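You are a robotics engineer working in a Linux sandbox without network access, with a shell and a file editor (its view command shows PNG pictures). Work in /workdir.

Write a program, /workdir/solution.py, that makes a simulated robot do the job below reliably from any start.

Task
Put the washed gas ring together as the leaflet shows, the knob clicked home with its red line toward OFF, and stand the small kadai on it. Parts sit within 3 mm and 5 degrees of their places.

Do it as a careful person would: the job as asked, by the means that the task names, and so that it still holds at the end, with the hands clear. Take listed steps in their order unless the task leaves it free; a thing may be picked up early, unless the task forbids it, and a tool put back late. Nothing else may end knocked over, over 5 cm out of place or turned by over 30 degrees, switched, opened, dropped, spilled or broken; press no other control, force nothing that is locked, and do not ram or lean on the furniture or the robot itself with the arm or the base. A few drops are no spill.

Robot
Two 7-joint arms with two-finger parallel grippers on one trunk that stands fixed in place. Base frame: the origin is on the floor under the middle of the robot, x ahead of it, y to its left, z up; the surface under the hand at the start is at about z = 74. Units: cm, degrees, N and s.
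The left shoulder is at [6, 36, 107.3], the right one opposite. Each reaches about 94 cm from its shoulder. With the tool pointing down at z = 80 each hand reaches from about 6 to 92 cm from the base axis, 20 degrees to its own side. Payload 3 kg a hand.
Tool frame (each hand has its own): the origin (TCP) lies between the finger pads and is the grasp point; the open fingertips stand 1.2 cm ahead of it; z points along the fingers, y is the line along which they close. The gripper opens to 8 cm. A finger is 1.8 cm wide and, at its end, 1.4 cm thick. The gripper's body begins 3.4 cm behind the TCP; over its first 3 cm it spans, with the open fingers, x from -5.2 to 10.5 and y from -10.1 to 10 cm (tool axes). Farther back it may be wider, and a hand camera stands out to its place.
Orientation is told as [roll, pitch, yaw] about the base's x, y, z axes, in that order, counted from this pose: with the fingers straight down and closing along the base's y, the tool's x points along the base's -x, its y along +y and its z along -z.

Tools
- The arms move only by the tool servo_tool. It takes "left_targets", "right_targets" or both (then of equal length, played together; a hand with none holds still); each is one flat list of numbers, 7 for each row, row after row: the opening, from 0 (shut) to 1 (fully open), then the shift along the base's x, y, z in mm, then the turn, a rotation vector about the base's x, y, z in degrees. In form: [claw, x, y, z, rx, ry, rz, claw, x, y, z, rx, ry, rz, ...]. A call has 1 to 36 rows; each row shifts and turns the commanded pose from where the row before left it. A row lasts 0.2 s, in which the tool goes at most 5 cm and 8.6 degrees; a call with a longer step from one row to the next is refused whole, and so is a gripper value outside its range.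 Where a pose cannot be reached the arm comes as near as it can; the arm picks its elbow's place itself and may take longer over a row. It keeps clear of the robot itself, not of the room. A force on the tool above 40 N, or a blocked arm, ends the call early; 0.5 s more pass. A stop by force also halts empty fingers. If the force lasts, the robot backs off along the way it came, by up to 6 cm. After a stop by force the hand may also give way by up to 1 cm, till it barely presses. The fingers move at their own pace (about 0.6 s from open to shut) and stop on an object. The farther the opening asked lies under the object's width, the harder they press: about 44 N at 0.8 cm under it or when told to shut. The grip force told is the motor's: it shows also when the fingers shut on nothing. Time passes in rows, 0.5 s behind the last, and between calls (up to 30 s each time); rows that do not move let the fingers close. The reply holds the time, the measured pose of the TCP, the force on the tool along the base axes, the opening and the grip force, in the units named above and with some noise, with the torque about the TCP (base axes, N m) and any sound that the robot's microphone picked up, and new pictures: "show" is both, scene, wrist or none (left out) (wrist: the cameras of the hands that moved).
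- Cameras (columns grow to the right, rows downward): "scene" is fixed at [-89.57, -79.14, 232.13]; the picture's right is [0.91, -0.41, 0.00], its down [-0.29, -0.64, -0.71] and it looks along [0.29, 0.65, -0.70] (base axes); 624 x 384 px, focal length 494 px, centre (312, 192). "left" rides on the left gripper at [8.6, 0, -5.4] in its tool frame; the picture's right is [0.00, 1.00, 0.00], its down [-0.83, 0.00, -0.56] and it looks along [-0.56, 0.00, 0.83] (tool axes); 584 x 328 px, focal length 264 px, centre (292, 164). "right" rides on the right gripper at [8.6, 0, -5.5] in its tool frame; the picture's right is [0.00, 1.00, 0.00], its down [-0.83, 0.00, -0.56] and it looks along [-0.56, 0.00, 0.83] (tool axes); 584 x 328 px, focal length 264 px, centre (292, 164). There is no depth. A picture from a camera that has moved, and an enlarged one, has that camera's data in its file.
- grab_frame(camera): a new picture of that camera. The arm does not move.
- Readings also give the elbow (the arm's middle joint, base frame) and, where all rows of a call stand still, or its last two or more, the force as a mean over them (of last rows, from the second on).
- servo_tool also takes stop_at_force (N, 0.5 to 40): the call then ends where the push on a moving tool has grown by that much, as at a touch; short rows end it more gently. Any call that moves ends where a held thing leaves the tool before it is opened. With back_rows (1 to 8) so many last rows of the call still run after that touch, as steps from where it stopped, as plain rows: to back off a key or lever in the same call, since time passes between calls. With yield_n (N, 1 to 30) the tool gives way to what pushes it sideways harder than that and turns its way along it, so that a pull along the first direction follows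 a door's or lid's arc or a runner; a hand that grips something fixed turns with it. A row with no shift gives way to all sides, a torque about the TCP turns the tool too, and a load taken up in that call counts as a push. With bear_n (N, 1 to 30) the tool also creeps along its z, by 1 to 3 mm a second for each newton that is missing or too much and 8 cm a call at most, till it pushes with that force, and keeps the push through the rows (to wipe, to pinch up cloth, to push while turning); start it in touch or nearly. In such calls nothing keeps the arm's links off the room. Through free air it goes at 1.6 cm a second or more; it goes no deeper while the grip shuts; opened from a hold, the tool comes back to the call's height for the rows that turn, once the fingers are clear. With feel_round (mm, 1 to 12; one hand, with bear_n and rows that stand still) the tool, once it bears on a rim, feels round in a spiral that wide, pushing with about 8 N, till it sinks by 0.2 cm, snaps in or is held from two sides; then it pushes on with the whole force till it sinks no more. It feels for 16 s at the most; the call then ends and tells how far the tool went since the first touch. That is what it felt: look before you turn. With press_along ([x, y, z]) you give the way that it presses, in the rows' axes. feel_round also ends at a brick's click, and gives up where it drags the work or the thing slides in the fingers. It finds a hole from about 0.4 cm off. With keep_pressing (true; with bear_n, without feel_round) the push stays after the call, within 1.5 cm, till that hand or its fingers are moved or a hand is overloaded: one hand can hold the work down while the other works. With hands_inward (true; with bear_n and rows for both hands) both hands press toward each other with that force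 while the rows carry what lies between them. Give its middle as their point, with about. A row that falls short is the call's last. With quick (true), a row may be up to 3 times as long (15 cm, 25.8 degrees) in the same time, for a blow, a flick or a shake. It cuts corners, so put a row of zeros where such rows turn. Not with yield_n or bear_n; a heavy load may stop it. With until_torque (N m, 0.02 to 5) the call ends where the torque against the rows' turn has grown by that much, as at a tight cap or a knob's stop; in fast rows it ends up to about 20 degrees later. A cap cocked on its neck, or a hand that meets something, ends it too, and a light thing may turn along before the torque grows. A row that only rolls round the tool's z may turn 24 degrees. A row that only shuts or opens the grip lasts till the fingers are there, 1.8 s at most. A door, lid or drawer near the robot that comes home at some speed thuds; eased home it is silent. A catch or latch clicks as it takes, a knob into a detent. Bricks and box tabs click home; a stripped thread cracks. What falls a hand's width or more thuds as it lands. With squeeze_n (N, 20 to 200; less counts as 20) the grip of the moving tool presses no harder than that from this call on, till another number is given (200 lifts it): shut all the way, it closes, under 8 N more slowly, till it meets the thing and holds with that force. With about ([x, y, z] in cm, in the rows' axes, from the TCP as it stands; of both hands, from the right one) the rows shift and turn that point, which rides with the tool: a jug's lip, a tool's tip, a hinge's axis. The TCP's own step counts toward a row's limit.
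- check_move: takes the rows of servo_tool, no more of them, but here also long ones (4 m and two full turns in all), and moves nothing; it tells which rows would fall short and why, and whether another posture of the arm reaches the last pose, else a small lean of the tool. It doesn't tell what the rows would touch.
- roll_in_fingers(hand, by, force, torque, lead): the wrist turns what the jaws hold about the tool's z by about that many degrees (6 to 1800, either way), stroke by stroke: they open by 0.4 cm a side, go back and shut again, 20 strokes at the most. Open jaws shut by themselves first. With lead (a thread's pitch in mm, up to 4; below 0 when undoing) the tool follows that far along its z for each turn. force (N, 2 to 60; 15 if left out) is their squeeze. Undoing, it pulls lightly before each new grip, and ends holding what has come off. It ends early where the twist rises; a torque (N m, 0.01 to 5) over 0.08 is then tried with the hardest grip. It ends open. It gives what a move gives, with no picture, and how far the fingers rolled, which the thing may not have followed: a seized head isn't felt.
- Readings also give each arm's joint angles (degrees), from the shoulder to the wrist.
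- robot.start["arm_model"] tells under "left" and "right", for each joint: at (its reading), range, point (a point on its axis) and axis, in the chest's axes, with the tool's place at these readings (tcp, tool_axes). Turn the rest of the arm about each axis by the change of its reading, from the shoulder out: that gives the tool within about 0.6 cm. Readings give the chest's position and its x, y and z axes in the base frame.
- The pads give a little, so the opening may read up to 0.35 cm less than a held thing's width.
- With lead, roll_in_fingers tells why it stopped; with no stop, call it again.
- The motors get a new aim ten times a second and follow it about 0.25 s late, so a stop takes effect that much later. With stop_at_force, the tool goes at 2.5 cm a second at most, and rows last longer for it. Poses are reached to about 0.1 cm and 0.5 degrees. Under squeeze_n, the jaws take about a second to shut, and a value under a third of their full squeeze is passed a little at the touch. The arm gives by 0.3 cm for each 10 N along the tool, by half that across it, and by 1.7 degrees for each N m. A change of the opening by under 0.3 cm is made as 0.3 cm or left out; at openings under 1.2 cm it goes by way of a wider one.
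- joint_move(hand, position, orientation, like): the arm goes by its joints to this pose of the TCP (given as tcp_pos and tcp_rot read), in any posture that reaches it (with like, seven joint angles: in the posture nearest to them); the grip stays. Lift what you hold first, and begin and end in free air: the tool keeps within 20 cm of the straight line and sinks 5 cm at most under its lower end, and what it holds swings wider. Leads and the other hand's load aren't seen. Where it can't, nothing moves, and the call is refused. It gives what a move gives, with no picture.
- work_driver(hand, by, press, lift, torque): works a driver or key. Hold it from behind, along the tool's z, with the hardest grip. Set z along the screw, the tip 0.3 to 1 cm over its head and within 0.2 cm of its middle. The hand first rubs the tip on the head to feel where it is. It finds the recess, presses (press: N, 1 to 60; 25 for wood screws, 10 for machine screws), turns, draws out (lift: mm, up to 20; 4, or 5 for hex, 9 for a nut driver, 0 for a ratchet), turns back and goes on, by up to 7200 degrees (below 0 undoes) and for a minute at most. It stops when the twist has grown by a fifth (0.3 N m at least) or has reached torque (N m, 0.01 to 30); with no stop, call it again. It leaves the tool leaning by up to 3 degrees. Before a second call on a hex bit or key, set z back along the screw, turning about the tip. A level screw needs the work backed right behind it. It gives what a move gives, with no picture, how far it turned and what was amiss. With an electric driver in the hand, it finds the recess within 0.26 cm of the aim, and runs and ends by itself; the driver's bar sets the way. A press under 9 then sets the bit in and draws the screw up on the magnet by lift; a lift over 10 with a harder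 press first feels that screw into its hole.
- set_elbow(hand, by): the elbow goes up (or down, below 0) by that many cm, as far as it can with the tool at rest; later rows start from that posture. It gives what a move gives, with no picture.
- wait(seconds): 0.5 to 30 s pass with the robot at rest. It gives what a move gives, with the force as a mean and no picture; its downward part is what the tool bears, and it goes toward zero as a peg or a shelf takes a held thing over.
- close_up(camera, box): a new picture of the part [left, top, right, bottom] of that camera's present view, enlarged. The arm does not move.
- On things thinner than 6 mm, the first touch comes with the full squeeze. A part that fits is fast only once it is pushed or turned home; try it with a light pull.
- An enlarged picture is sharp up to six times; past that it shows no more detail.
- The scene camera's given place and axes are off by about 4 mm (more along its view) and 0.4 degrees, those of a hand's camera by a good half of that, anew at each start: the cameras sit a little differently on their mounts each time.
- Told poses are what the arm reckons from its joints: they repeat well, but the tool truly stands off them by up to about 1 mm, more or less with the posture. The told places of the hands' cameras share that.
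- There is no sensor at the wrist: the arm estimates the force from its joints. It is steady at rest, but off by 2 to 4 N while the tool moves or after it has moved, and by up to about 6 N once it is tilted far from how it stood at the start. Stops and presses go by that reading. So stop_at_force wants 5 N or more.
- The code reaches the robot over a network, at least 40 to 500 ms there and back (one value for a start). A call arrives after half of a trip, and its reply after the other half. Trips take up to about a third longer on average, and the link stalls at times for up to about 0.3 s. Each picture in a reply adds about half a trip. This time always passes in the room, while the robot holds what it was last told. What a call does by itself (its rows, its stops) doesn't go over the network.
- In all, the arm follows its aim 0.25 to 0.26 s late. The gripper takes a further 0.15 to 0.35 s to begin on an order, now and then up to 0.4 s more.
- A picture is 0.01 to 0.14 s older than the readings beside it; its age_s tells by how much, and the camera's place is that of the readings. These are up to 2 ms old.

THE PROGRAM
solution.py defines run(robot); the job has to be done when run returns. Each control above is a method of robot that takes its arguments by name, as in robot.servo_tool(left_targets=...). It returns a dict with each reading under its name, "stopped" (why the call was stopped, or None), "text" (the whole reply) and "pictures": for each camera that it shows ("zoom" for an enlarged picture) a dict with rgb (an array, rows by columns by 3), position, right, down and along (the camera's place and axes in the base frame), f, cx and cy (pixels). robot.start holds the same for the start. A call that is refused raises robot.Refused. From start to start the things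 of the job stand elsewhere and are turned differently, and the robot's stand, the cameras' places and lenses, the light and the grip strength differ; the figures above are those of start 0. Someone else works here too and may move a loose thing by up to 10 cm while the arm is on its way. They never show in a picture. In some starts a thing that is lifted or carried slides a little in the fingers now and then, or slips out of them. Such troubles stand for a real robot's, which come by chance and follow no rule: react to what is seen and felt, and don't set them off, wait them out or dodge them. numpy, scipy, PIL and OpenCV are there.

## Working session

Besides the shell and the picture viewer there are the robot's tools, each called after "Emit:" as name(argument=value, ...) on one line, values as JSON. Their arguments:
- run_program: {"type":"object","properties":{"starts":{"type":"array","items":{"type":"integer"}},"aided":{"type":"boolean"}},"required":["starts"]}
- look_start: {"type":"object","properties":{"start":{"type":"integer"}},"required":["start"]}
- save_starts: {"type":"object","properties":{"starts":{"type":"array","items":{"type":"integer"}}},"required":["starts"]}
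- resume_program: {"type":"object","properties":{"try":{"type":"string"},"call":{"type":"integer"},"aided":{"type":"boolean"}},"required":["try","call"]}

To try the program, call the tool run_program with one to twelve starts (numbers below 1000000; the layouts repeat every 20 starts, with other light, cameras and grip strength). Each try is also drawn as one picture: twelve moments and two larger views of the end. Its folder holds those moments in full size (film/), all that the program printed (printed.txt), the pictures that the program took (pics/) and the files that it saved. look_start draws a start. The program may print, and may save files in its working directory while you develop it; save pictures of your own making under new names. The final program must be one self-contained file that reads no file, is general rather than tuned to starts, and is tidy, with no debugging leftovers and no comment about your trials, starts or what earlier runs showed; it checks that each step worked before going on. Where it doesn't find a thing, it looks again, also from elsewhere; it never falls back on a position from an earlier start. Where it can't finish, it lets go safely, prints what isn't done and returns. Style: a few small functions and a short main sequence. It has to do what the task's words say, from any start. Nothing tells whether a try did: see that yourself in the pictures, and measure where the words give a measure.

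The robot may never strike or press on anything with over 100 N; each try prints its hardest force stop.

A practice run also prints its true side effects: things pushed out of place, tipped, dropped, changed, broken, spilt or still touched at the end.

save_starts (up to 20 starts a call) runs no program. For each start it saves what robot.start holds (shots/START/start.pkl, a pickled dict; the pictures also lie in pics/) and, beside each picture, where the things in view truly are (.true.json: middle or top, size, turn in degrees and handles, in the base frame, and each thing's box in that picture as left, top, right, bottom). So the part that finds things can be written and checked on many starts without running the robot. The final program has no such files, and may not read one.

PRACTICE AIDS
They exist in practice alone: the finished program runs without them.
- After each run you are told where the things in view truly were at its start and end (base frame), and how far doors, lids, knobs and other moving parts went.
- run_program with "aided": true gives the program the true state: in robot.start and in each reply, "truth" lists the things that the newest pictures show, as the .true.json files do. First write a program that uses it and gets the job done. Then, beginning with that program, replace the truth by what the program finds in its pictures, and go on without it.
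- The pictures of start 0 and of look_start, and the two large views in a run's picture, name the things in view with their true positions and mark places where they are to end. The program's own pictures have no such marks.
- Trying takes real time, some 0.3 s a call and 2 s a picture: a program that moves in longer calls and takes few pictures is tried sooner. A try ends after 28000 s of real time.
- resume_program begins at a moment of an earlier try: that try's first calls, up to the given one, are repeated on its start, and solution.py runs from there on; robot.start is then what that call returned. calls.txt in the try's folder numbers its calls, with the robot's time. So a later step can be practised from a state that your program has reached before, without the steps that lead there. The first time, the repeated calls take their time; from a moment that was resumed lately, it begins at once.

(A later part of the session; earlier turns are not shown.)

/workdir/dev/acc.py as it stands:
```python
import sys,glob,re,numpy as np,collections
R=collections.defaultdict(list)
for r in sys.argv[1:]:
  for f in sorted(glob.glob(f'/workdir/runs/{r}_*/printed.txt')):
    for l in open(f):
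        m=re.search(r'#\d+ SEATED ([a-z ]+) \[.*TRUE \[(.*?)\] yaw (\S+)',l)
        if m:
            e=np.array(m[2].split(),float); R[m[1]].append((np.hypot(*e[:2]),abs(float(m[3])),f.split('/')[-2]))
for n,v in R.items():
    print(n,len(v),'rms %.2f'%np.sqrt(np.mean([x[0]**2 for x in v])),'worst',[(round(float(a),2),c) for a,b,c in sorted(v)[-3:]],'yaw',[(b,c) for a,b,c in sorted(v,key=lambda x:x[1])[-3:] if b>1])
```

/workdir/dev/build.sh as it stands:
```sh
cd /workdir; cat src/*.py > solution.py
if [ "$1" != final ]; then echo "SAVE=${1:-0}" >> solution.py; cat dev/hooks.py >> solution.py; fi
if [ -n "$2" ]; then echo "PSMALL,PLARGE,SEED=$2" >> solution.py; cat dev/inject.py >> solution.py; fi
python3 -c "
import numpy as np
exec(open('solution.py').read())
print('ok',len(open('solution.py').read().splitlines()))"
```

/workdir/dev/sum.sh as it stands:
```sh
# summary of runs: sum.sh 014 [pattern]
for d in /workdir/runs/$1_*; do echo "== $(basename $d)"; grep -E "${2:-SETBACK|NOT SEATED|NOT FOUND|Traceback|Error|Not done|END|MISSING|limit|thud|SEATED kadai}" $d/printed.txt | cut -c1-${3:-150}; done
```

Emit:
run_program(starts=[23,28,29,38,41,20,31,33,40,43,45,46], aided=true)

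```text
start 23: the program ran to its end; ended at 450 s after 305 calls; force stops 0; side effects: none; picture: runs/027_start23/film.png
truly, at the start (base frame, cm): single gas ring middle [53.4, 12.6, 78.2], turned -100.0 degrees; round drip tray middle [41.9, 51.2, 75.0], turned -88.0 degrees; grey burner base middle [44.9, -7.7, 75.5], turned -17.0 degrees; brass flame ring middle [38.8, -16.2, 75.0], turned 180.0 degrees; black burner top middle [46.1, -21.6, 75.1], turned -94.0 degrees; four prong pot rest middle [60.2, 51.1, 77.4], turned -95.0 degrees; small aluminium kadai middle [59.8, -19.5, 77.5], turned -94.0 degrees; black gas ring knob middle [46.8, -28.3, 75.6], turned -90.0 degrees; teal drying tray middle [51.8, -18.9, 74.6], turned -94.0 degrees; gas ring leaflet middle [82.7, 13.0, 87.3], turned -90.0 degrees; yellow napkin middle [71.1, -45.9, 74.6], its own corners [[63.7, -45.8, 74.1], [53.4, -55.4, 74.2], [72.1, -39.7, 74.2], [90.5, -39.3, 74.9]], 54% lying open
truly, at the end (base frame, cm): single gas ring middle [53.4, 12.6, 78.2], turned -100.0 degrees; round drip tray middle [56.1, 12.0, 80.6], turned -99.0 degrees; grey burner base middle [56.2, 12.1, 82.3], turned 3.0 degrees; brass flame ring middle [56.3, 12.1, 83.5], turned 167.0 degrees; black burner top middle [56.2, 12.0, 84.2], turned -153.0 degrees; four prong pot rest middle [56.2, 12.1, 83.0], turned -100.0 degrees; small aluminium kadai middle [56.2, 12.1, 89.1], turned -101.0 degrees; black gas ring knob middle [42.4, 6.9, 81.5], turned -100.0 degrees; blue drying tray middle [51.3, 46.2, 74.6], turned -88.0 degrees
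0.26 [56.11 11.94 89.18 | -0.1 0.3 -10.4]  err [-0.09 -0.06  0.18] yaw 0.6 truetilt 1
 439.2 #300    open 2.8 w 2.78 F [0.7 0.8 1.3]
 442.9 #304    see r o059 kadai score 0.62 vis 0.79 [56.17 11.98 86.02 | 0.0 0.0 -10.5]  err [-0.03 -0.12  0.02] yaw 0.5 truetilt 0
 442.9 #304 SEATED kadai [0.00 -0.10 0.04 | 0.0 0.0 -0.5] TRUE [ 0.05 -0.02  0.  ] yaw -1 tilt 0
 449.9 #305 END cpu 55

start 28: the program ran to its end; ended at 334 s after 235 calls; force stops 0; side effects: none; picture: runs/027_start28/film.png
truly, at the start (base frame, cm): single gas ring middle [50.8, 14.0, 78.2], turned -83.0 degrees; round drip tray middle [36.0, 49.4, 75.0], turned -88.0 degrees; grey burner base middle [41.9, -7.3, 75.5], turned -87.0 degrees; brass flame ring middle [34.5, -12.2, 75.0], turned -97.0 degrees; black burner top middle [42.5, -19.2, 75.1], turned -87.0 degrees; four prong pot rest middle [53.1, 41.3, 77.4], turned -88.0 degrees; small aluminium kadai middle [55.8, -15.4, 77.5], turned -87.0 degrees; teal drying tray middle [47.8, -15.8, 74.6], turned -87.0 degrees; gas ring leaflet middle [78.0, 13.0, 87.3], turned -90.0 degrees; yellow napkin middle [66.1, -46.0, 74.6], its own corners [[58.6, -45.8, 74.1], [48.4, -55.4, 74.2], [67.1, -39.8, 74.2], [85.5, -39.3, 74.9]], 54% lying open; blue drying tray middle [45.4, 44.6, 74.6], turned -88.0 degrees
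truly, at the end (base frame, cm): single gas ring middle [50.8, 14.0, 78.2], turned -83.0 degrees; round drip tray middle [53.7, 14.2, 80.6], turned -81.0 degrees; grey burner base middle [53.6, 14.3, 82.3], turned -83.0 degrees; brass flame ring middle [53.6, 14.4, 83.5], turned -91.0 degrees; black burner top middle [53.6, 14.3, 84.2], turned -82.0 degrees; four prong pot rest middle [53.6, 14.2, 83.0], turned -83.0 degrees; small aluminium kadai middle [53.7, 14.3, 89.1], turned -84.0 degrees; blue drying tray middle [45.4, 44.6, 74.6], turned -88.0 degrees
 0.26 [53.58 14.20 89.20 | -0.0 0.1 6.5]  err [-0.02  0.    0.1 ] yaw 1.5 truetilt 0
 321.7 #230    open 2.8 w 2.77 F [ 1.8 -0.2 -0.6]
 325.8 #234    see r o050 kadai score 0.58 vis 0.82 [53.60 14.28 86.03 | 0.0 0.0 6.2]  err [-0.1  -0.02  0.03] yaw 0.2 truetilt 0
 325.8 #234 SEATED kadai [-0.02 0.02 0.06 | 0.0 0.0 -0.4] TRUE [ 0.12 -0.07  0.  ] yaw -1 tilt 0
 333.5 #235 END cpu 35

start 29: the program ran to its end; ended at 441 s after 260 calls; force stops 0; side effects: none; picture: runs/027_start29/film.png
truly, at the start (base frame, cm): single gas ring middle [57.3, 18.4, 78.2], turned -176.0 degrees; round drip tray middle [42.9, 58.6, 75.0], turned -97.0 degrees; grey burner base middle [46.5, -3.2, 75.5], turned -90.0 degrees; brass flame ring middle [38.5, -7.9, 75.0], turned -170.0 degrees; black burner top middle [46.5, -15.2, 75.1], turned -90.0 degrees; four prong pot rest middle [58.5, 47.9, 77.4], turned -97.0 degrees; small aluminium kadai middle [60.0, -12.0, 77.5], turned -90.0 degrees; black gas ring knob middle [37.0, -20.6, 75.6], turned -50.0 degrees; teal drying tray middle [52.0, -12.0, 74.6], turned -90.0 degrees; yellow napkin middle [71.1, -40.9, 74.6], its own corners [[63.7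, -40.8, 74.1], [53.4, -50.4, 74.2], [72.1, -34.7, 74.2], [90.5, -34.3, 74.9]], 54% lying open; gas ring leaflet middle [81.2, 9.3, 87.3], turned -90.0 degrees
truly, at the end (base frame, cm): single gas ring middle [57.3, 18.4, 78.2], turned -176.0 degrees; round drip tray middle [57.4, 15.7, 80.6], turned -88.0 degrees; four prong pot rest middle [57.4, 15.7, 83.0], turned -86.0 degrees; small aluminium kadai middle [57.5, 15.6, 89.1], turned 4.0 degrees; black gas ring knob middle [49.1, 27.7, 81.5], turned -178.0 degrees; blue drying tray middle [51.4, 52.3, 74.6], turned -97.0 degrees
6 [57.47 15.67 89.19 | 0.1 0.2 93.8]  err [-0.03 -0.03  0.19] yaw -1.2 truetilt 1
 430.1 #255    open 2.8 w 2.78 F [-1.3 -1.3  0.4]
 434.3 #259    see l o055 kadai score 0.62 vis 0.79 [57.43 15.66 86.02 | 0.0 -0.0 93.4]  err [-0.07  0.06  0.02] yaw -0.6 truetilt 0
 434.3 #259 SEATED kadai [-0.01 0.10 0.04 | 0.0 -0.0 -0.6] TRUE [ 0.02 -0.01  0.  ] yaw 0 tilt 0
 441.2 #260 END cpu 53

start 38: the program ran to its end; ended at 468 s after 263 calls; force stops 0; side effects: none; picture: runs/027_start38/film.png
truly, at the start (base frame, cm): single gas ring middle [48.9, 27.0, 78.2], turned -90.0 degrees; round drip tray middle [37.5, 66.0, 75.0], turned -91.0 degrees; grey burner base middle [35.0, 8.9, 75.5], turned -31.0 degrees; brass flame ring middle [34.5, 0.8, 75.0], turned -90.0 degrees; black burner top middle [41.5, -5.2, 75.1], turned -90.0 degrees; four prong pot rest middle [54.1, 56.8, 77.4], turned -91.0 degrees; small aluminium kadai middle [55.0, -2.0, 77.5], turned -90.0 degrees; black gas ring knob middle [45.0, -19.4, 75.2], turned 137.0 degrees; teal drying tray middle [47.0, -2.0, 74.6], turned -90.0 degrees; gas ring leaflet middle [77.2, 27.9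, 87.3], turned -88.0 degrees; blue drying tray middle [46.6, 60.6, 74.6], turned -91.0 degrees
truly, at the end (base frame, cm): single gas ring middle [48.9, 27.0, 78.2], turned -90.0 degrees; round drip tray middle [51.7, 27.1, 80.6], turned -90.0 degrees; grey burner base middle [51.7, 27.1, 82.3], turned -33.0 degrees; brass flame ring middle [51.7, 27.2, 83.5], turned -85.0 degrees; black burner top middle [51.7, 27.2, 84.2], turned -91.0 degrees; four prong pot rest middle [51.8, 27.1, 83.0], turned -90.0 degrees; small aluminium kadai middle [51.7, 27.1, 89.1], turned -90.0 degrees; black gas ring knob middle [39.1, 19.5, 81.5], turned -89.0 degrees; blue drying tray middle [46.6, 60.6, 74.6], turned -91.0 degrees
 vis 0.26 [51.69 27.13 89.18 | 0.0 -0.0 0.2]  err [-0.01  0.03  0.08] yaw 0.2 truetilt 0
 456.7 #258    open 2.8 w 2.78 F [ 0.7 -0.9 -0.2]
 461.1 #262    see l o056 kadai score 0.58 vis 0.83 [51.63 27.17 85.96 | 0.0 0.0 0.9]  err [-0.07  0.07 -0.04] yaw 0.9 truetilt 0
 461.1 #262 SEATED kadai [-0.04 0.04 -0.02 | 0.0 0.0 0.7] TRUE [0.01 0.09 0.  ] yaw 0 tilt 0
 467.3 #263 END cpu 54

start 41: the program ran to its end; ended at 376 s after 246 calls; force stops 0; side effects: none; picture: runs/027_start41/film.png
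truly, at the start (base frame, cm): single gas ring middle [52.9, 17.3, 78.2], turned 92.0 degrees; round drip tray middle [35.8, 53.9, 75.0], turned -91.0 degrees; grey burner base middle [40.6, -2.6, 75.5], turned 111.0 degrees; brass flame ring middle [34.9, -10.8, 75.0], turned -88.0 degrees; black burner top middle [42.1, -16.5, 75.1], turned -88.0 degrees; four prong pot rest middle [52.5, 44.9, 77.4], turned -91.0 degrees; small aluminium kadai middle [55.9, -9.5, 77.5], turned -90.0 degrees; black gas ring knob middle [37.2, -25.1, 75.6], turned -12.0 degrees; teal drying tray middle [47.5, -13.1, 74.6], turned -88.0 degrees; gas ring leaflet middle [78.0, 18.0, 87.3], turned -90.0 degrees; yellow napkin middle [66.1, -40.9, 74.6], its own corners [[58.7, -40.8, 74.1], [48.4, -50.4, 74.2], [67.1, -34.7, 74.2], [85.5, -34.3, 74.9]], 54% lying open; blue drying tray middle [44.9, 48.6, 74.6], turned -91.0 degrees
truly, at the end (base frame, cm): single gas ring middle [52.9, 17.3, 78.2], turned 92.0 degrees; round drip tray middle [50.0, 17.1, 80.6], turned -89.0 degrees; four prong pot rest middle [50.1, 17.3, 83.0], turned -87.0 degrees; small aluminium kadai middle [50.1, 17.1, 89.1], turned -87.0 degrees; blue drying tray middle [44.9, 48.6, 74.6], turned -91.0 degrees
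76 vis 0.28 [49.99 17.24 89.16 | -0.1 0.1 2.9]  err [-0.01  0.04  0.06] yaw -0.1 truetilt 0
 365.8 #241    open 2.8 w 2.78 F [1.  1.  1.8]
 369.9 #245    see l o054 kadai score 0.58 vis 0.84 [50.10 17.12 86.00 | 0.0 0.0 2.9]  err [-0.    0.02 -0.  ] yaw -0.1 truetilt 0
 369.9 #245 SEATED kadai [0.02 -0.11 0.01 | 0.0 0.0 0.2] TRUE [0.02 0.09 0.  ] yaw 1 tilt 0
 376.0 #246 END cpu 45

start 20: the program ran to its end; ended at 291 s after 229 calls; force stops 0; side effects: none; picture: runs/027_start20/film.png
truly, at the start (base frame, cm): single gas ring middle [50.4, 29.3, 78.2], turned -90.0 degrees; round drip tray middle [37.3, 65.9, 75.0], turned -90.0 degrees; grey burner base middle [41.3, 7.5, 75.5], turned -90.0 degrees; brass flame ring middle [34.3, 1.5, 75.0], turned -90.0 degrees; black burner top middle [41.4, -4.5, 75.1], turned -90.0 degrees; four prong pot rest middle [54.1, 57.2, 77.4], turned -90.0 degrees; small aluminium kadai middle [54.9, -1.3, 77.5], turned -90.0 degrees; black gas ring knob middle [30.5, -18.4, 75.2], turned -154.0 degrees; teal drying tray middle [46.9, -1.3, 74.6], turned -90.0 degrees; gas ring leaflet middle [77.7, 32.4, 87.3], turned -94.0 degrees; blue drying tray middle [46.5, 60.8, 74.6], turned -90.0 degrees
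truly, at the end (base frame, cm): single gas ring middle [50.4, 29.3, 78.2], turned -90.0 degrees; round drip tray middle [53.1, 29.3, 80.6], turned -90.0 degrees; four prong pot rest middle [53.2, 29.4, 83.0], turned -90.0 degrees; small aluminium kadai middle [53.1, 29.3, 89.1], turned -90.0 degrees; black gas ring knob middle [40.6, 21.8, 81.5], turned -89.0 degrees; blue drying tray middle [46.5, 60.8, 74.6], turned -90.0 degrees
.27 [53.18 29.46 89.17 | -0.2 -0.0 -0.1]  err [-0.02  0.16  0.17] yaw -0.1 truetilt 0
 281.9 #224    open 2.8 w 2.79 F [-0.5 -0.8  1.5]
 285.8 #228    see l o050 kadai score 0.61 vis 0.83 [53.00 29.49 85.93 | 0.0 0.0 0.5]  err [-0.1   0.19 -0.07] yaw 0.5 truetilt 0
 285.8 #228 SEATED kadai [-0.13 0.05 -0.04 | 0.0 0.0 0.5] TRUE [-0.09 -0.01  0.  ] yaw 0 tilt 0
 291.1 #229 END cpu 36

start 31: the program ran to its end; ended at 364 s after 230 calls; force stops 0; side effects: none; picture: runs/027_start31/film.png
truly, at the start (base frame, cm): single gas ring middle [45.5, 13.2, 78.2], turned 101.0 degrees; round drip tray middle [38.0, 49.9, 75.0], turned -93.0 degrees; grey burner base middle [42.5, -9.0, 75.5], turned -95.0 degrees; brass flame ring middle [35.0, -14.4, 75.0], turned -95.0 degrees; black burner top middle [41.5, -21.0, 75.1], turned -95.0 degrees; four prong pot rest middle [54.4, 40.3, 77.4], turned -93.0 degrees; small aluminium kadai middle [55.2, -18.9, 77.5], turned -95.0 degrees; black gas ring knob middle [34.6, -28.3, 75.6], turned 110.0 degrees; gas ring leaflet middle [78.0, 13.0, 87.3], turned -90.0 degrees; yellow napkin middle [66.1, -45.9, 74.6], its own corners [[58.7, -45.8, 74.1], [48.4, -55.4, 74.2], [67.1, -39.7, 74.2], [85.5, -39.3, 74.9]], 54% lying open; teal drying tray middle [47.2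, -18.2, 74.6], turned -95.0 degrees; blue drying tray middle [47.0, 44.3, 74.6], turned -93.0 degrees
truly, at the end (base frame, cm): single gas ring middle [45.5, 13.2, 78.2], turned 101.0 degrees; round drip tray middle [42.7, 12.7, 80.6], turned -116.0 degrees; grey burner base middle [42.7, 12.7, 82.3], turned -84.0 degrees; brass flame ring middle [42.7, 12.8, 83.5], turned -86.0 degrees; black burner top middle [42.7, 12.8, 84.2], turned -82.0 degrees; four prong pot rest middle [42.8, 12.7, 83.0], turned -80.0 degrees; small aluminium kadai middle [42.7, 12.8, 89.1], turned -79.0 degrees; blue drying tray middle [47.0, 44.3, 74.6], turned -93.0 degrees
s 0.29 [42.61 12.75 89.22 | 0.1 -0.0 10.8]  err [0.01 0.05 0.12] yaw -0.2 truetilt 0
 353.6 #225    open 2.8 w 2.79 F [ 0.  -0.9  0. ]
 357.8 #229    see l o049 kadai score 0.60 vis 0.81 [42.68 12.86 86.08 | 0.0 0.0 10.9]  err [-0.02  0.06  0.08] yaw -0.1 truetilt 0
 357.8 #229 SEATED kadai [-0.02 0.09 0.09 | 0.0 0.0 0.2] TRUE [ 0.03 -0.15  0.  ] yaw 0 tilt 0
 364.2 #230 END cpu 36

start 33: the program ran to its end; ended at 334 s after 228 calls; force stops 0; side effects: none; picture: runs/027_start33/film.png
truly, at the start (base frame, cm): single gas ring middle [56.1, 27.8, 78.2], turned -85.0 degrees; round drip tray middle [41.8, 62.4, 75.0], turned -86.0 degrees; grey burner base middle [47.1, 6.5, 75.5], turned -91.0 degrees; brass flame ring middle [40.0, 0.7, 75.0], turned -91.0 degrees; black burner top middle [46.9, -5.5, 75.1], turned -91.0 degrees; four prong pot rest middle [59.2, 54.9, 77.4], turned -86.0 degrees; small aluminium kadai middle [60.4, -2.6, 77.5], turned -91.0 degrees; black gas ring knob middle [37.9, -13.4, 75.6], turned 179.0 degrees; teal drying tray middle [52.4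, -2.4, 74.6], turned -91.0 degrees; gas ring leaflet middle [82.9, 31.3, 87.3], turned -88.0 degrees; yellow napkin middle [71.1, -30.9, 74.6], its own corners [[63.7, -30.8, 74.1], [53.4, -40.4, 74.2], [72.1, -24.7, 74.2], [90.5, -24.3, 74.9]], 54% lying open; blue drying tray middle [51.4, 58.0, 74.6], turned -86.0 degrees
truly, at the end (base frame, cm): single gas ring middle [56.1, 27.8, 78.2], turned -85.0 degrees; round drip tray middle [58.9, 28.0, 80.6], turned -78.0 degrees; four prong pot rest middle [58.9, 28.1, 83.0], turned -85.0 degrees; small aluminium kadai middle [58.8, 28.2, 89.1], turned -85.0 degrees; black gas ring knob middle [47.0, 19.5, 81.5], turned -86.0 degrees; blue drying tray middle [51.4, 58.0, 74.6], turned -86.0 degrees
 0.30 [58.84 28.13 89.14 | -0.3 -0.1 5.3]  err [ 0.04 -0.07  0.04] yaw -0.7 truetilt 0
 323.8 #223    open 2.8 w 2.78 F [ 0.7 -1.1  0.1]
 328.1 #227    see l o050 kadai score 0.58 vis 0.82 [58.78 28.08 85.98 | 0.0 0.0 5.2]  err [-0.02 -0.12 -0.02] yaw 0.2 truetilt 0
 328.1 #227 SEATED kadai [-0.05 0.02 0.01 | 0.0 0.0 0.2] TRUE [-0.07  0.15  0.  ] yaw 0 tilt 0
 333.8 #228 END cpu 36

start 40: the program ran to its end; ended at 304 s after 227 calls; force stops 0; side effects: none; picture: runs/027_start40/film.png
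truly, at the start (base frame, cm): single gas ring middle [50.4, 29.3, 78.2], turned -90.0 degrees; round drip tray middle [37.3, 65.9, 75.0], turned -90.0 degrees; grey burner base middle [41.3, 7.5, 75.5], turned -90.0 degrees; brass flame ring middle [34.3, 1.5, 75.0], turned -90.0 degrees; black burner top middle [41.4, -4.5, 75.1], turned -90.0 degrees; four prong pot rest middle [54.1, 57.2, 77.4], turned -90.0 degrees; small aluminium kadai middle [54.9, -1.3, 77.5], turned -90.0 degrees; black gas ring knob middle [30.5, -18.4, 75.2], turned -154.0 degrees; teal drying tray middle [46.9, -1.3, 74.6], turned -90.0 degrees; gas ring leaflet middle [77.7, 32.4, 87.3], turned -94.0 degrees; blue drying tray middle [46.5, 60.8, 74.6], turned -90.0 degrees
truly, at the end (base frame, cm): single gas ring middle [50.4, 29.3, 78.2], turned -90.0 degrees; round drip tray middle [53.2, 29.3, 80.6], turned -91.0 degrees; grey burner base middle [53.2, 29.3, 82.3], turned -87.0 degrees; brass flame ring middle [53.2, 29.4, 83.5], turned -87.0 degrees; black burner top middle [53.2, 29.4, 84.2], turned -90.0 degrees; four prong pot rest middle [53.3, 29.4, 83.0], turned -90.0 degrees; small aluminium kadai middle [53.2, 29.3, 89.1], turned -90.0 degrees; black gas ring knob middle [40.5, 21.8, 81.5], turned -91.0 degrees; blue drying tray middle [46.5, 60.8, 74.6], turned -90.0 degrees
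 0.29 [53.25 29.27 89.20 | 0.0 0.1 -0.1]  err [-0.05 -0.03  0.1 ] yaw -0.1 truetilt 0
 294.6 #222    open 2.8 w 2.79 F [-0.9  0.2  1.6]
 298.4 #226    see l o050 kadai score 0.58 vis 0.86 [53.14 29.29 85.95 | 0.0 0.0 1.0]  err [-0.06 -0.01 -0.05] yaw 1.0 truetilt 0
 298.4 #226 SEATED kadai [-0.07 0.01 -0.02 | 0.0 0.0 1.2] TRUE [ 0.01 -0.01  0.  ] yaw 0 tilt 0
 303.7 #227 END cpu 36

start 43: the program ran to its end; ended at 363 s after 258 calls; force stops 0; side effects: none; picture: runs/027_start43/film.png
truly, at the start (base frame, cm): single gas ring middle [53.4, 12.6, 78.2], turned -100.0 degrees; round drip tray middle [41.9, 51.2, 75.0], turned -88.0 degrees; grey burner base middle [44.9, -7.7, 75.5], turned -17.0 degrees; brass flame ring middle [38.8, -16.2, 75.0], turned 180.0 degrees; black burner top middle [46.1, -21.6, 75.1], turned -94.0 degrees; four prong pot rest middle [60.2, 51.1, 77.4], turned -95.0 degrees; small aluminium kadai middle [59.8, -19.5, 77.5], turned -94.0 degrees; black gas ring knob middle [46.8, -28.3, 75.6], turned -90.0 degrees; teal drying tray middle [51.8, -18.9, 74.6], turned -94.0 degrees; yellow napkin middle [71.1, -45.9, 74.6], its own corners [[63.7, -45.8, 74.1], [53.4, -55.4, 74.2], [72.1, -39.7, 74.2], [90.5, -39.3, 74.9]], 54% lying open; gas ring leaflet middle [82.7, 13.0, 87.3], turned -90.0 degrees
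truly, at the end (base frame, cm): single gas ring middle [53.4, 12.6, 78.2], turned -100.0 degrees; round drip tray middle [56.1, 12.0, 80.6], turned -97.0 degrees; grey burner base middle [56.2, 12.1, 82.3], turned 1.0 degrees; brass flame ring middle [56.2, 12.1, 83.5], turned 171.0 degrees; black burner top middle [56.2, 12.1, 84.2], turned -104.0 degrees; four prong pot rest middle [56.2, 12.0, 83.0], turned -99.0 degrees; small aluminium kadai middle [56.2, 12.2, 89.1], turned -100.0 degrees; black gas ring knob middle [42.4, 6.8, 81.5], turned -99.0 degrees; blue drying tray middle [51.3, 46.2, 74.6], turned -88.0 degrees
vis 0.25 [56.22 12.08 89.18 | 0.0 0.1 -10.5]  err [-0.08 -0.02  0.08] yaw -0.5 truetilt 0
 351.8 #253    open 2.8 w 2.77 F [-3.8 -0.4  1.4]
 355.7 #257    see r o054 kadai score 0.60 vis 0.78 [56.20 12.12 85.99 | 0.0 0.0 -9.2]  err [ 0.   -0.08 -0.01] yaw 0.8 truetilt 0
 355.7 #257 SEATED kadai [0.01 0.03 0.01 | 0.0 0.0 0.6] TRUE [0.04 0.08 0.  ] yaw 0 tilt 0
 362.9 #258 END cpu 51

start 45: the program ran to its end; ended at 296 s after 229 calls; force stops 0; side effects: none; picture: runs/027_start45/film.png
truly, at the start (base frame, cm): single gas ring middle [42.9, 28.3, 78.2], turned -88.0 degrees; grey burner base middle [41.9, 4.0, 75.5], turned 89.0 degrees; brass flame ring middle [33.8, 7.3, 75.0], turned 9.0 degrees; black burner top middle [40.8, -4.5, 75.1], turned -91.0 degrees; four prong pot rest middle [55.5, 59.0, 77.4], turned -91.0 degrees; small aluminium kadai middle [54.4, -1.6, 77.5], turned -91.0 degrees; black gas ring knob middle [39.8, -13.0, 75.6], turned -154.0 degrees; teal drying tray middle [46.4, -1.4, 74.6], turned -91.0 degrees; gas ring leaflet middle [78.0, 28.0, 87.3], turned -90.0 degrees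; yellow napkin middle [66.1, -30.9, 74.6], its own corners [[58.7, -30.8, 74.1], [48.4, -40.4, 74.2], [67.1, -24.7, 74.2], [85.5, -24.3, 74.9]], 54% lying open; blue drying tray middle [48.0, 62.7, 74.6], turned -91.0 degrees
truly, at the end (base frame, cm): single gas ring middle [42.9, 28.3, 78.2], turned -88.0 degrees; round drip tray middle [45.7, 28.3, 80.6], turned -89.0 degrees; four prong pot rest middle [45.6, 28.4, 83.0], turned -89.0 degrees; small aluminium kadai middle [45.6, 28.4, 89.1], turned -89.0 degrees; black gas ring knob middle [33.3, 20.4, 81.5], turned -87.0 degrees; blue drying tray middle [48.0, 62.7, 74.6], turned -91.0 degrees
75 vis 0.29 [45.69 28.41 89.25 | 0.6 0.1 1.7]  err [0.09 0.01 0.15] yaw -0.3 truetilt 0
 287.1 #224    open 2.8 w 2.79 F [1.6 0.2 1. ]
 290.9 #228    see l o050 kadai score 0.59 vis 0.86 [45.64 28.32 86.02 | 0.0 0.0 1.2]  err [ 0.04 -0.08  0.02] yaw 0.2 truetilt 0
 290.9 #228 SEATED kadai [-0.07 0.02 0.04 | 0.0 0.0 -0.3] TRUE [-0.09 -0.    0.  ] yaw -1 tilt 0
 296.1 #229 END cpu 37

start 46: the program ran to its end; ended at 374 s after 259 calls; force stops 0; side effects: none; picture: runs/027_start46/film.png
truly, at the start (base frame, cm): single gas ring middle [44.9, 12.6, 78.2], turned -96.0 degrees; round drip tray middle [38.1, 48.4, 75.0], turned -93.0 degrees; grey burner base middle [41.5, -8.2, 75.5], turned -90.0 degrees; brass flame ring middle [34.5, -14.2, 75.0], turned -90.0 degrees; black burner top middle [41.5, -20.2, 75.1], turned -90.0 degrees; four prong pot rest middle [54.4, 38.8, 77.4], turned -93.0 degrees; small aluminium kadai middle [55.0, -17.0, 77.5], turned -90.0 degrees; black gas ring knob middle [37.3, -33.1, 75.2], turned -66.0 degrees; gas ring leaflet middle [78.0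, 14.5, 87.3], turned -91.0 degrees; yellow napkin middle [66.1, -45.9, 74.6], its own corners [[58.7, -45.8, 74.1], [48.4, -55.4, 74.2], [67.1, -39.7, 74.2], [85.5, -39.3, 74.9]], 54% lying open; teal drying tray middle [47.0, -17.0, 74.6], turned -90.0 degrees
truly, at the end (base frame, cm): single gas ring middle [44.9, 12.6, 78.2], turned -96.0 degrees; round drip tray middle [47.7, 12.2, 80.6], turned -93.0 degrees; grey burner base middle [47.7, 12.3, 82.3], turned -96.0 degrees; brass flame ring middle [47.8, 12.3, 83.5], turned -93.0 degrees; black burner top middle [47.8, 12.3, 84.2], turned -99.0 degrees; four prong pot rest middle [47.7, 12.3, 83.0], turned -96.0 degrees; small aluminium kadai middle [47.8, 12.4, 89.1], turned -96.0 degrees; black gas ring knob middle [34.3, 6.3, 81.5], turned -97.0 degrees; blue drying tray middle [47.0, 42.8, 74.6], turned -93.0 degrees
 0.23 [47.82 12.29 89.23 | -0.1 -0.3 -6.6]  err [ 0.02 -0.01  0.03] yaw 0.4 truetilt 0
 362.6 #254    open 2.8 w 2.77 F [-0.9  0.6 -0.6]
 366.5 #258    see r o054 kadai score 0.60 vis 0.80 [47.78 12.38 86.03 | -0.0 0.0 -5.9]  err [-0.02 -0.02  0.03] yaw 0.1 truetilt 0
 366.5 #258 SEATED kadai [-0.00 0.07 0.05 | -0.0 0.0 0.8] TRUE [0.12 0.09 0.  ] yaw 0 tilt 0
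 374.1 #259 END cpu 51
```

```bash
cd /workdir; python3 dev/acc.py 027; sh dev/sum.sh 027 "SETBACK|NOT SEATED|NOT FOUND|Traceback|Error|Not done|MISSING|limit|thud" 170
```

```text
drip tray 12 rms 0.11 worst [(0.13, '027_start29'), (0.15, '027_start41'), (0.19, '027_start28')] yaw []
burner base 12 rms 0.07 worst [(0.09, '027_start20'), (0.09, '027_start38'), (0.13, '027_start45')] yaw []
flame ring 12 rms 0.11 worst [(0.15, '027_start23'), (0.15, '027_start31'), (0.19, '027_start38')] yaw []
burner top 12 rms 0.12 worst [(0.13, '027_start46'), (0.15, '027_start31'), (0.22, '027_start38')] yaw []
pot rest 12 rms 0.11 worst [(0.14, '027_start38'), (0.14, '027_start40'), (0.16, '027_start28')] yaw []
knob 12 rms 0.09 worst [(0.12, '027_start43'), (0.15, '027_start41'), (0.15, '027_start46')] yaw [(2.0, '027_start29')]
kadai 12 rms 0.11 worst [(0.15, '027_start46'), (0.15, '027_start31'), (0.17, '027_start33')] yaw []
== 027_start20
== 027_start23
 157.5 #114 SETBACK the part has slipped out of the fingers [55.07, 8.08, 92.46]
== 027_start28
== 027_start29
 178.0 #110 SETBACK the part has slipped out of the fingers [46.54, -15.11, 81.06]
== 027_start31
== 027_start33
== 027_start38
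 100.0 #55 SETBACK the part has slipped out of the fingers [34.99, 8.99, 80.97]
== 027_start40
== 027_start41
 325.8 #215    NOT FOUND kadai 0.21 o046
== 027_start43
  25.0 #13    NOT FOUND drip tray 0.09 o002
  25.0 #13 SETBACK the drip tray has been moved [41.95, 51.21, 79.55]
== 027_start45
== 027_start46
 148.0 #106    NOT FOUND burner top 0.02 o023
 148.0 #106 SETBACK the burner top has been moved [41.57, -20.22, 79.6]
```

```bash
cd /workdir; grep -A6 -B3 "NOT FOUND" runs/027_start41/printed.txt | cut -c1-170; grep -A8 -B3 "NOT FOUND" runs/027_start43/printed.txt | cut -c1-170; grep -A8 -B3 "NOT FOUND" runs/027_start46/printed.txt | cut -c1-170; sh dev/build.sh 0 1,0.3,0
```

```text
 318.5 #212    see l o045 knob score 0.63 vis 0.72 [62.34 25.24 80.30 | 0.0 0.0 -86.8]  err [ 0.04  0.04 -0.  ] yaw 0.2 truetilt 0
 318.5 #212 SEATED knob [0.01 -0.04 0.01 | 0.0 0.0 1.1] TRUE [-0.07 -0.13  0.  ] yaw 1 tilt 0
 318.5 #213 grip kadai left [48.97 -9.80 77.90 | 19.0 -0.0 -53.4] seat [50.07 17.28 85.99 | -0.0 -0.0 2.1] lean 19 z 3.50 clear 2.0
 325.8 #215    NOT FOUND kadai 0.21 o046
 325.8 #215       search kadai 0.59 [55.51 -9.67 74.41 | 0.0 -0.0 0.7]
 325.8 #216    see l o047 kadai score 0.59 vis 1.00 [55.50 -9.67 74.43 | 0.0 0.0 0.8]  err [-0.    0.03  0.03] yaw -0.2 truetilt 0
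 325.8 #217 grip kadai left [49.04 -14.11 77.93 | 19.0 0.0 -55.5] seat [50.07 17.28 85.99 | -0.0 -0.0 2.1] lean 19 z 3.50 clear 2.0
 330.7 #220    see l o048 kadai score 0.61 vis 0.84 [55.45 -9.68 74.44 | 0.0 0.0 0.8]  err [-0.05  0.02  0.04] yaw -0.2 truetilt 0
 337.9 #221    feel off [ 0.21 -0.09  0.07] F [0.  0.6 2.5]
 337.9 #223    see l o049 kadai score 0.67 vis 0.52 [55.49 -9.64 74.43 | 0.0 -0.0 -0.2]  err [-0.01  0.06  0.03] yaw -1.2 truetilt 0
   6.8 #5 survey burner top [46.03 -21.64 74.40 | -0.0 -0.0 0.0] err [-0.07 -0.04  0.  ] yaw 0.0 truetilt 0
  17.8 #7 grip drip tray left [41.97 51.32 76.10 | 0.0 -0.0 -0.0] seat [56.19 12.26 80.00 | 0.0 0.0 -9.7] lean 0 z 1.70 clear 1.3
  22.2 #11    see l o001 drip tray score 0.69 vis 0.90 [41.95 51.18 74.37 | -0.0 0.0 -1.9]  err [ 0.05 -0.02 -0.03] yaw 0.0 truetilt 0
  25.0 #13    NOT FOUND drip tray 0.09 o002
  25.0 #13 SETBACK the drip tray has been moved [41.95, 51.21, 79.55]
the drip tray has been moved
  40.4 #22 spots drip tray [[44.7, 43.0, 75.0]] true [44.6, 43.1, 75.0] tilt 0 age 0
  67.6 #33 EXAMINE drip tray ['o003'] score 0.64 (array([44.5, 43.1, 75. ]), 'tilt 1') true [44.6, 43.1, 75.0] tilt 0 age 0
  67.6 #34 grip drip tray left [44.52 43.09 76.12 | 0.9 1.2 -32.2] seat [56.05 11.91 80.00 | 0.0 -0.0 -9.8] lean 0 z 1.70 clear 2.0
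  78.6 #38    see l o006 drip tray score 0.67 vis 0.90 [44.57 43.03 74.32 | -0.0 -0.0 -2.2]  err [-0.03 -0.07 -0.08] yaw 0.0 truetilt 0
  81.5 #41    see l o007 drip tray score 0.71 vis 0.81 [44.61 43.04 74.38 | -0.0 -0.0 -1.3]  err [ 0.01 -0.06 -0.02] yaw 0.0 truetilt 0
  87.2 #43    open 0 w 5.54 F [-1.1 -1.1  1. ]
 130.5 #97 SEATED flame ring [0.03 0.06 0.01 | -0.0 -0.0 0.0] TRUE [ 0.13 -0.01  0.  ] yaw 0 tilt 0
 139.5 #100 grip burner top right [41.54 -20.10 76.10 | 0.0 -0.0 30.0] seat [47.82 12.30 83.47 | -0.0 0.0 -6.3] lean 0 z 1.70 clear 1.2
 144.9 #104    see r o022 burner top score 0.69 vis 0.70 [41.48 -20.17 74.37 | -0.0 0.0 1.3]  err [-0.02  0.03 -0.03] yaw 0.0 truetilt 0
 148.0 #106    NOT FOUND burner top 0.02 o023
 148.0 #106 SETBACK the burner top has been moved [41.57, -20.22, 79.6]
the burner top has been moved
 165.5 #115 spots burner top [[35.8, -22.2, 75.3], [51.5, 15.9, 82.7], [43.7, 15.9, 82.7], [44.1, 8.7, 82.7]] true [35.8, -22.3, 75.1] tilt 0 age 0
 189.8 #126 EXAMINE burner top ['o024'] score 0.72 (array([ 35.8, -22.3,  75.3]), 'tilt 0') true [35.8, -22.3, 75.1] tilt 0 age 0
 189.8 #127 grip burner top right [35.76 -22.27 76.07 | 0.3 0.3 52.7] seat [47.76 12.26 83.50 | -0.0 0.0 53.6] lean 0 z 1.70 clear 1.3
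 202.1 #131    see r o027 burner top score 0.69 vis 0.70 [35.76 -22.30 74.40 | 0.0 0.0 63.2]  err [-0.04 -0.   -0.  ] yaw 0.0 truetilt 0
 204.9 #134    see r o028 burner top score 0.68 vis 0.72 [35.74 -22.27 74.38 | -0.0 -0.0 61.1]  err [-0.06  0.03 -0.02] yaw 0.0 truetilt 0
 210.9 #136    open 0 w 5.8 F [-1.1 -0.8  0.6]
ok 1257
```

```bash
cd /workdir; grep -E "survey kadai|grip" runs/027_start41/printed.txt | cut -c1-170
```

```text
   6.4 #5 survey kadai [55.26 -5.12 74.40 | -0.0 0.0 2.9] err [-0.64  4.38 -0.  ] yaw 2.9 truetilt 0
  18.8 #7 grip drip tray left [35.77 54.05 76.10 | 0.0 0.0 -10.0] seat [50.05 17.34 80.00 | -0.0 0.0 2.7] lean 0 z 1.70 clear 1.3
  59.6 #37 grip burner base left [40.64 -2.53 76.40 | 0.0 0.0 -60.0] seat [49.98 17.18 81.20 | 0.0 -0.0 3.6] lean 0 z 2.00 clear 0.3
 102.8 #67 grip flame ring left [34.92 -10.77 75.90 | -0.0 0.0 -30.0] seat [50.10 17.23 82.79 | 0.0 -0.0 2.5] lean 0 z 1.50 clear 1.1
 111.6 #72 grip flame ring left [34.61 -11.21 75.83 | -0.0 0.0 -21.5] seat [50.10 17.23 82.79 | 0.0 -0.0 2.5] lean 0 z 1.50 clear 1.0
 162.5 #103 grip burner top right [42.19 -16.46 76.10 | 0.0 -0.0 40.0] seat [50.13 17.25 83.48 | 0.0 -0.0 2.3] lean 0 z 1.70 clear 2.0
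 168.7 #108 grip burner top right [41.99 -16.87 75.92 | 2.3 1.4 37.2] seat [50.13 17.25 83.48 | 0.0 -0.0 2.3] lean 0 z 1.70 clear 2.0
 219.6 #139 grip pot rest left [47.88 49.67 79.80 | 0.0 0.0 -45.3] seat [50.18 17.15 79.97 | 0.0 -0.0 -42.1] lean 0 z 5.40 clear 2.0
 258.7 #168 grip knob left [37.28 -25.08 76.35 | 0.0 -0.0 -86.7] seat [62.28 25.33 80.29 | 0.0 0.0 -87.2] lean 0 z 1.95 clear 0.5
 266.6 #173 grip knob left [37.09 -25.54 76.67 | -0.0 0.0 -79.7] seat [62.28 25.33 80.29 | 0.0 0.0 -87.2] lean 0 z 2.35 clear 0.2
 318.5 #213 grip kadai left [48.97 -9.80 77.90 | 19.0 -0.0 -53.4] seat [50.07 17.28 85.99 | -0.0 -0.0 2.1] lean 19 z 3.50 clear 2.0
 325.8 #217 grip kadai left [49.04 -14.11 77.93 | 19.0 0.0 -55.5] seat [50.07 17.28 85.99 | -0.0 -0.0 2.1] lean 19 z 3.50 clear 2.0
```

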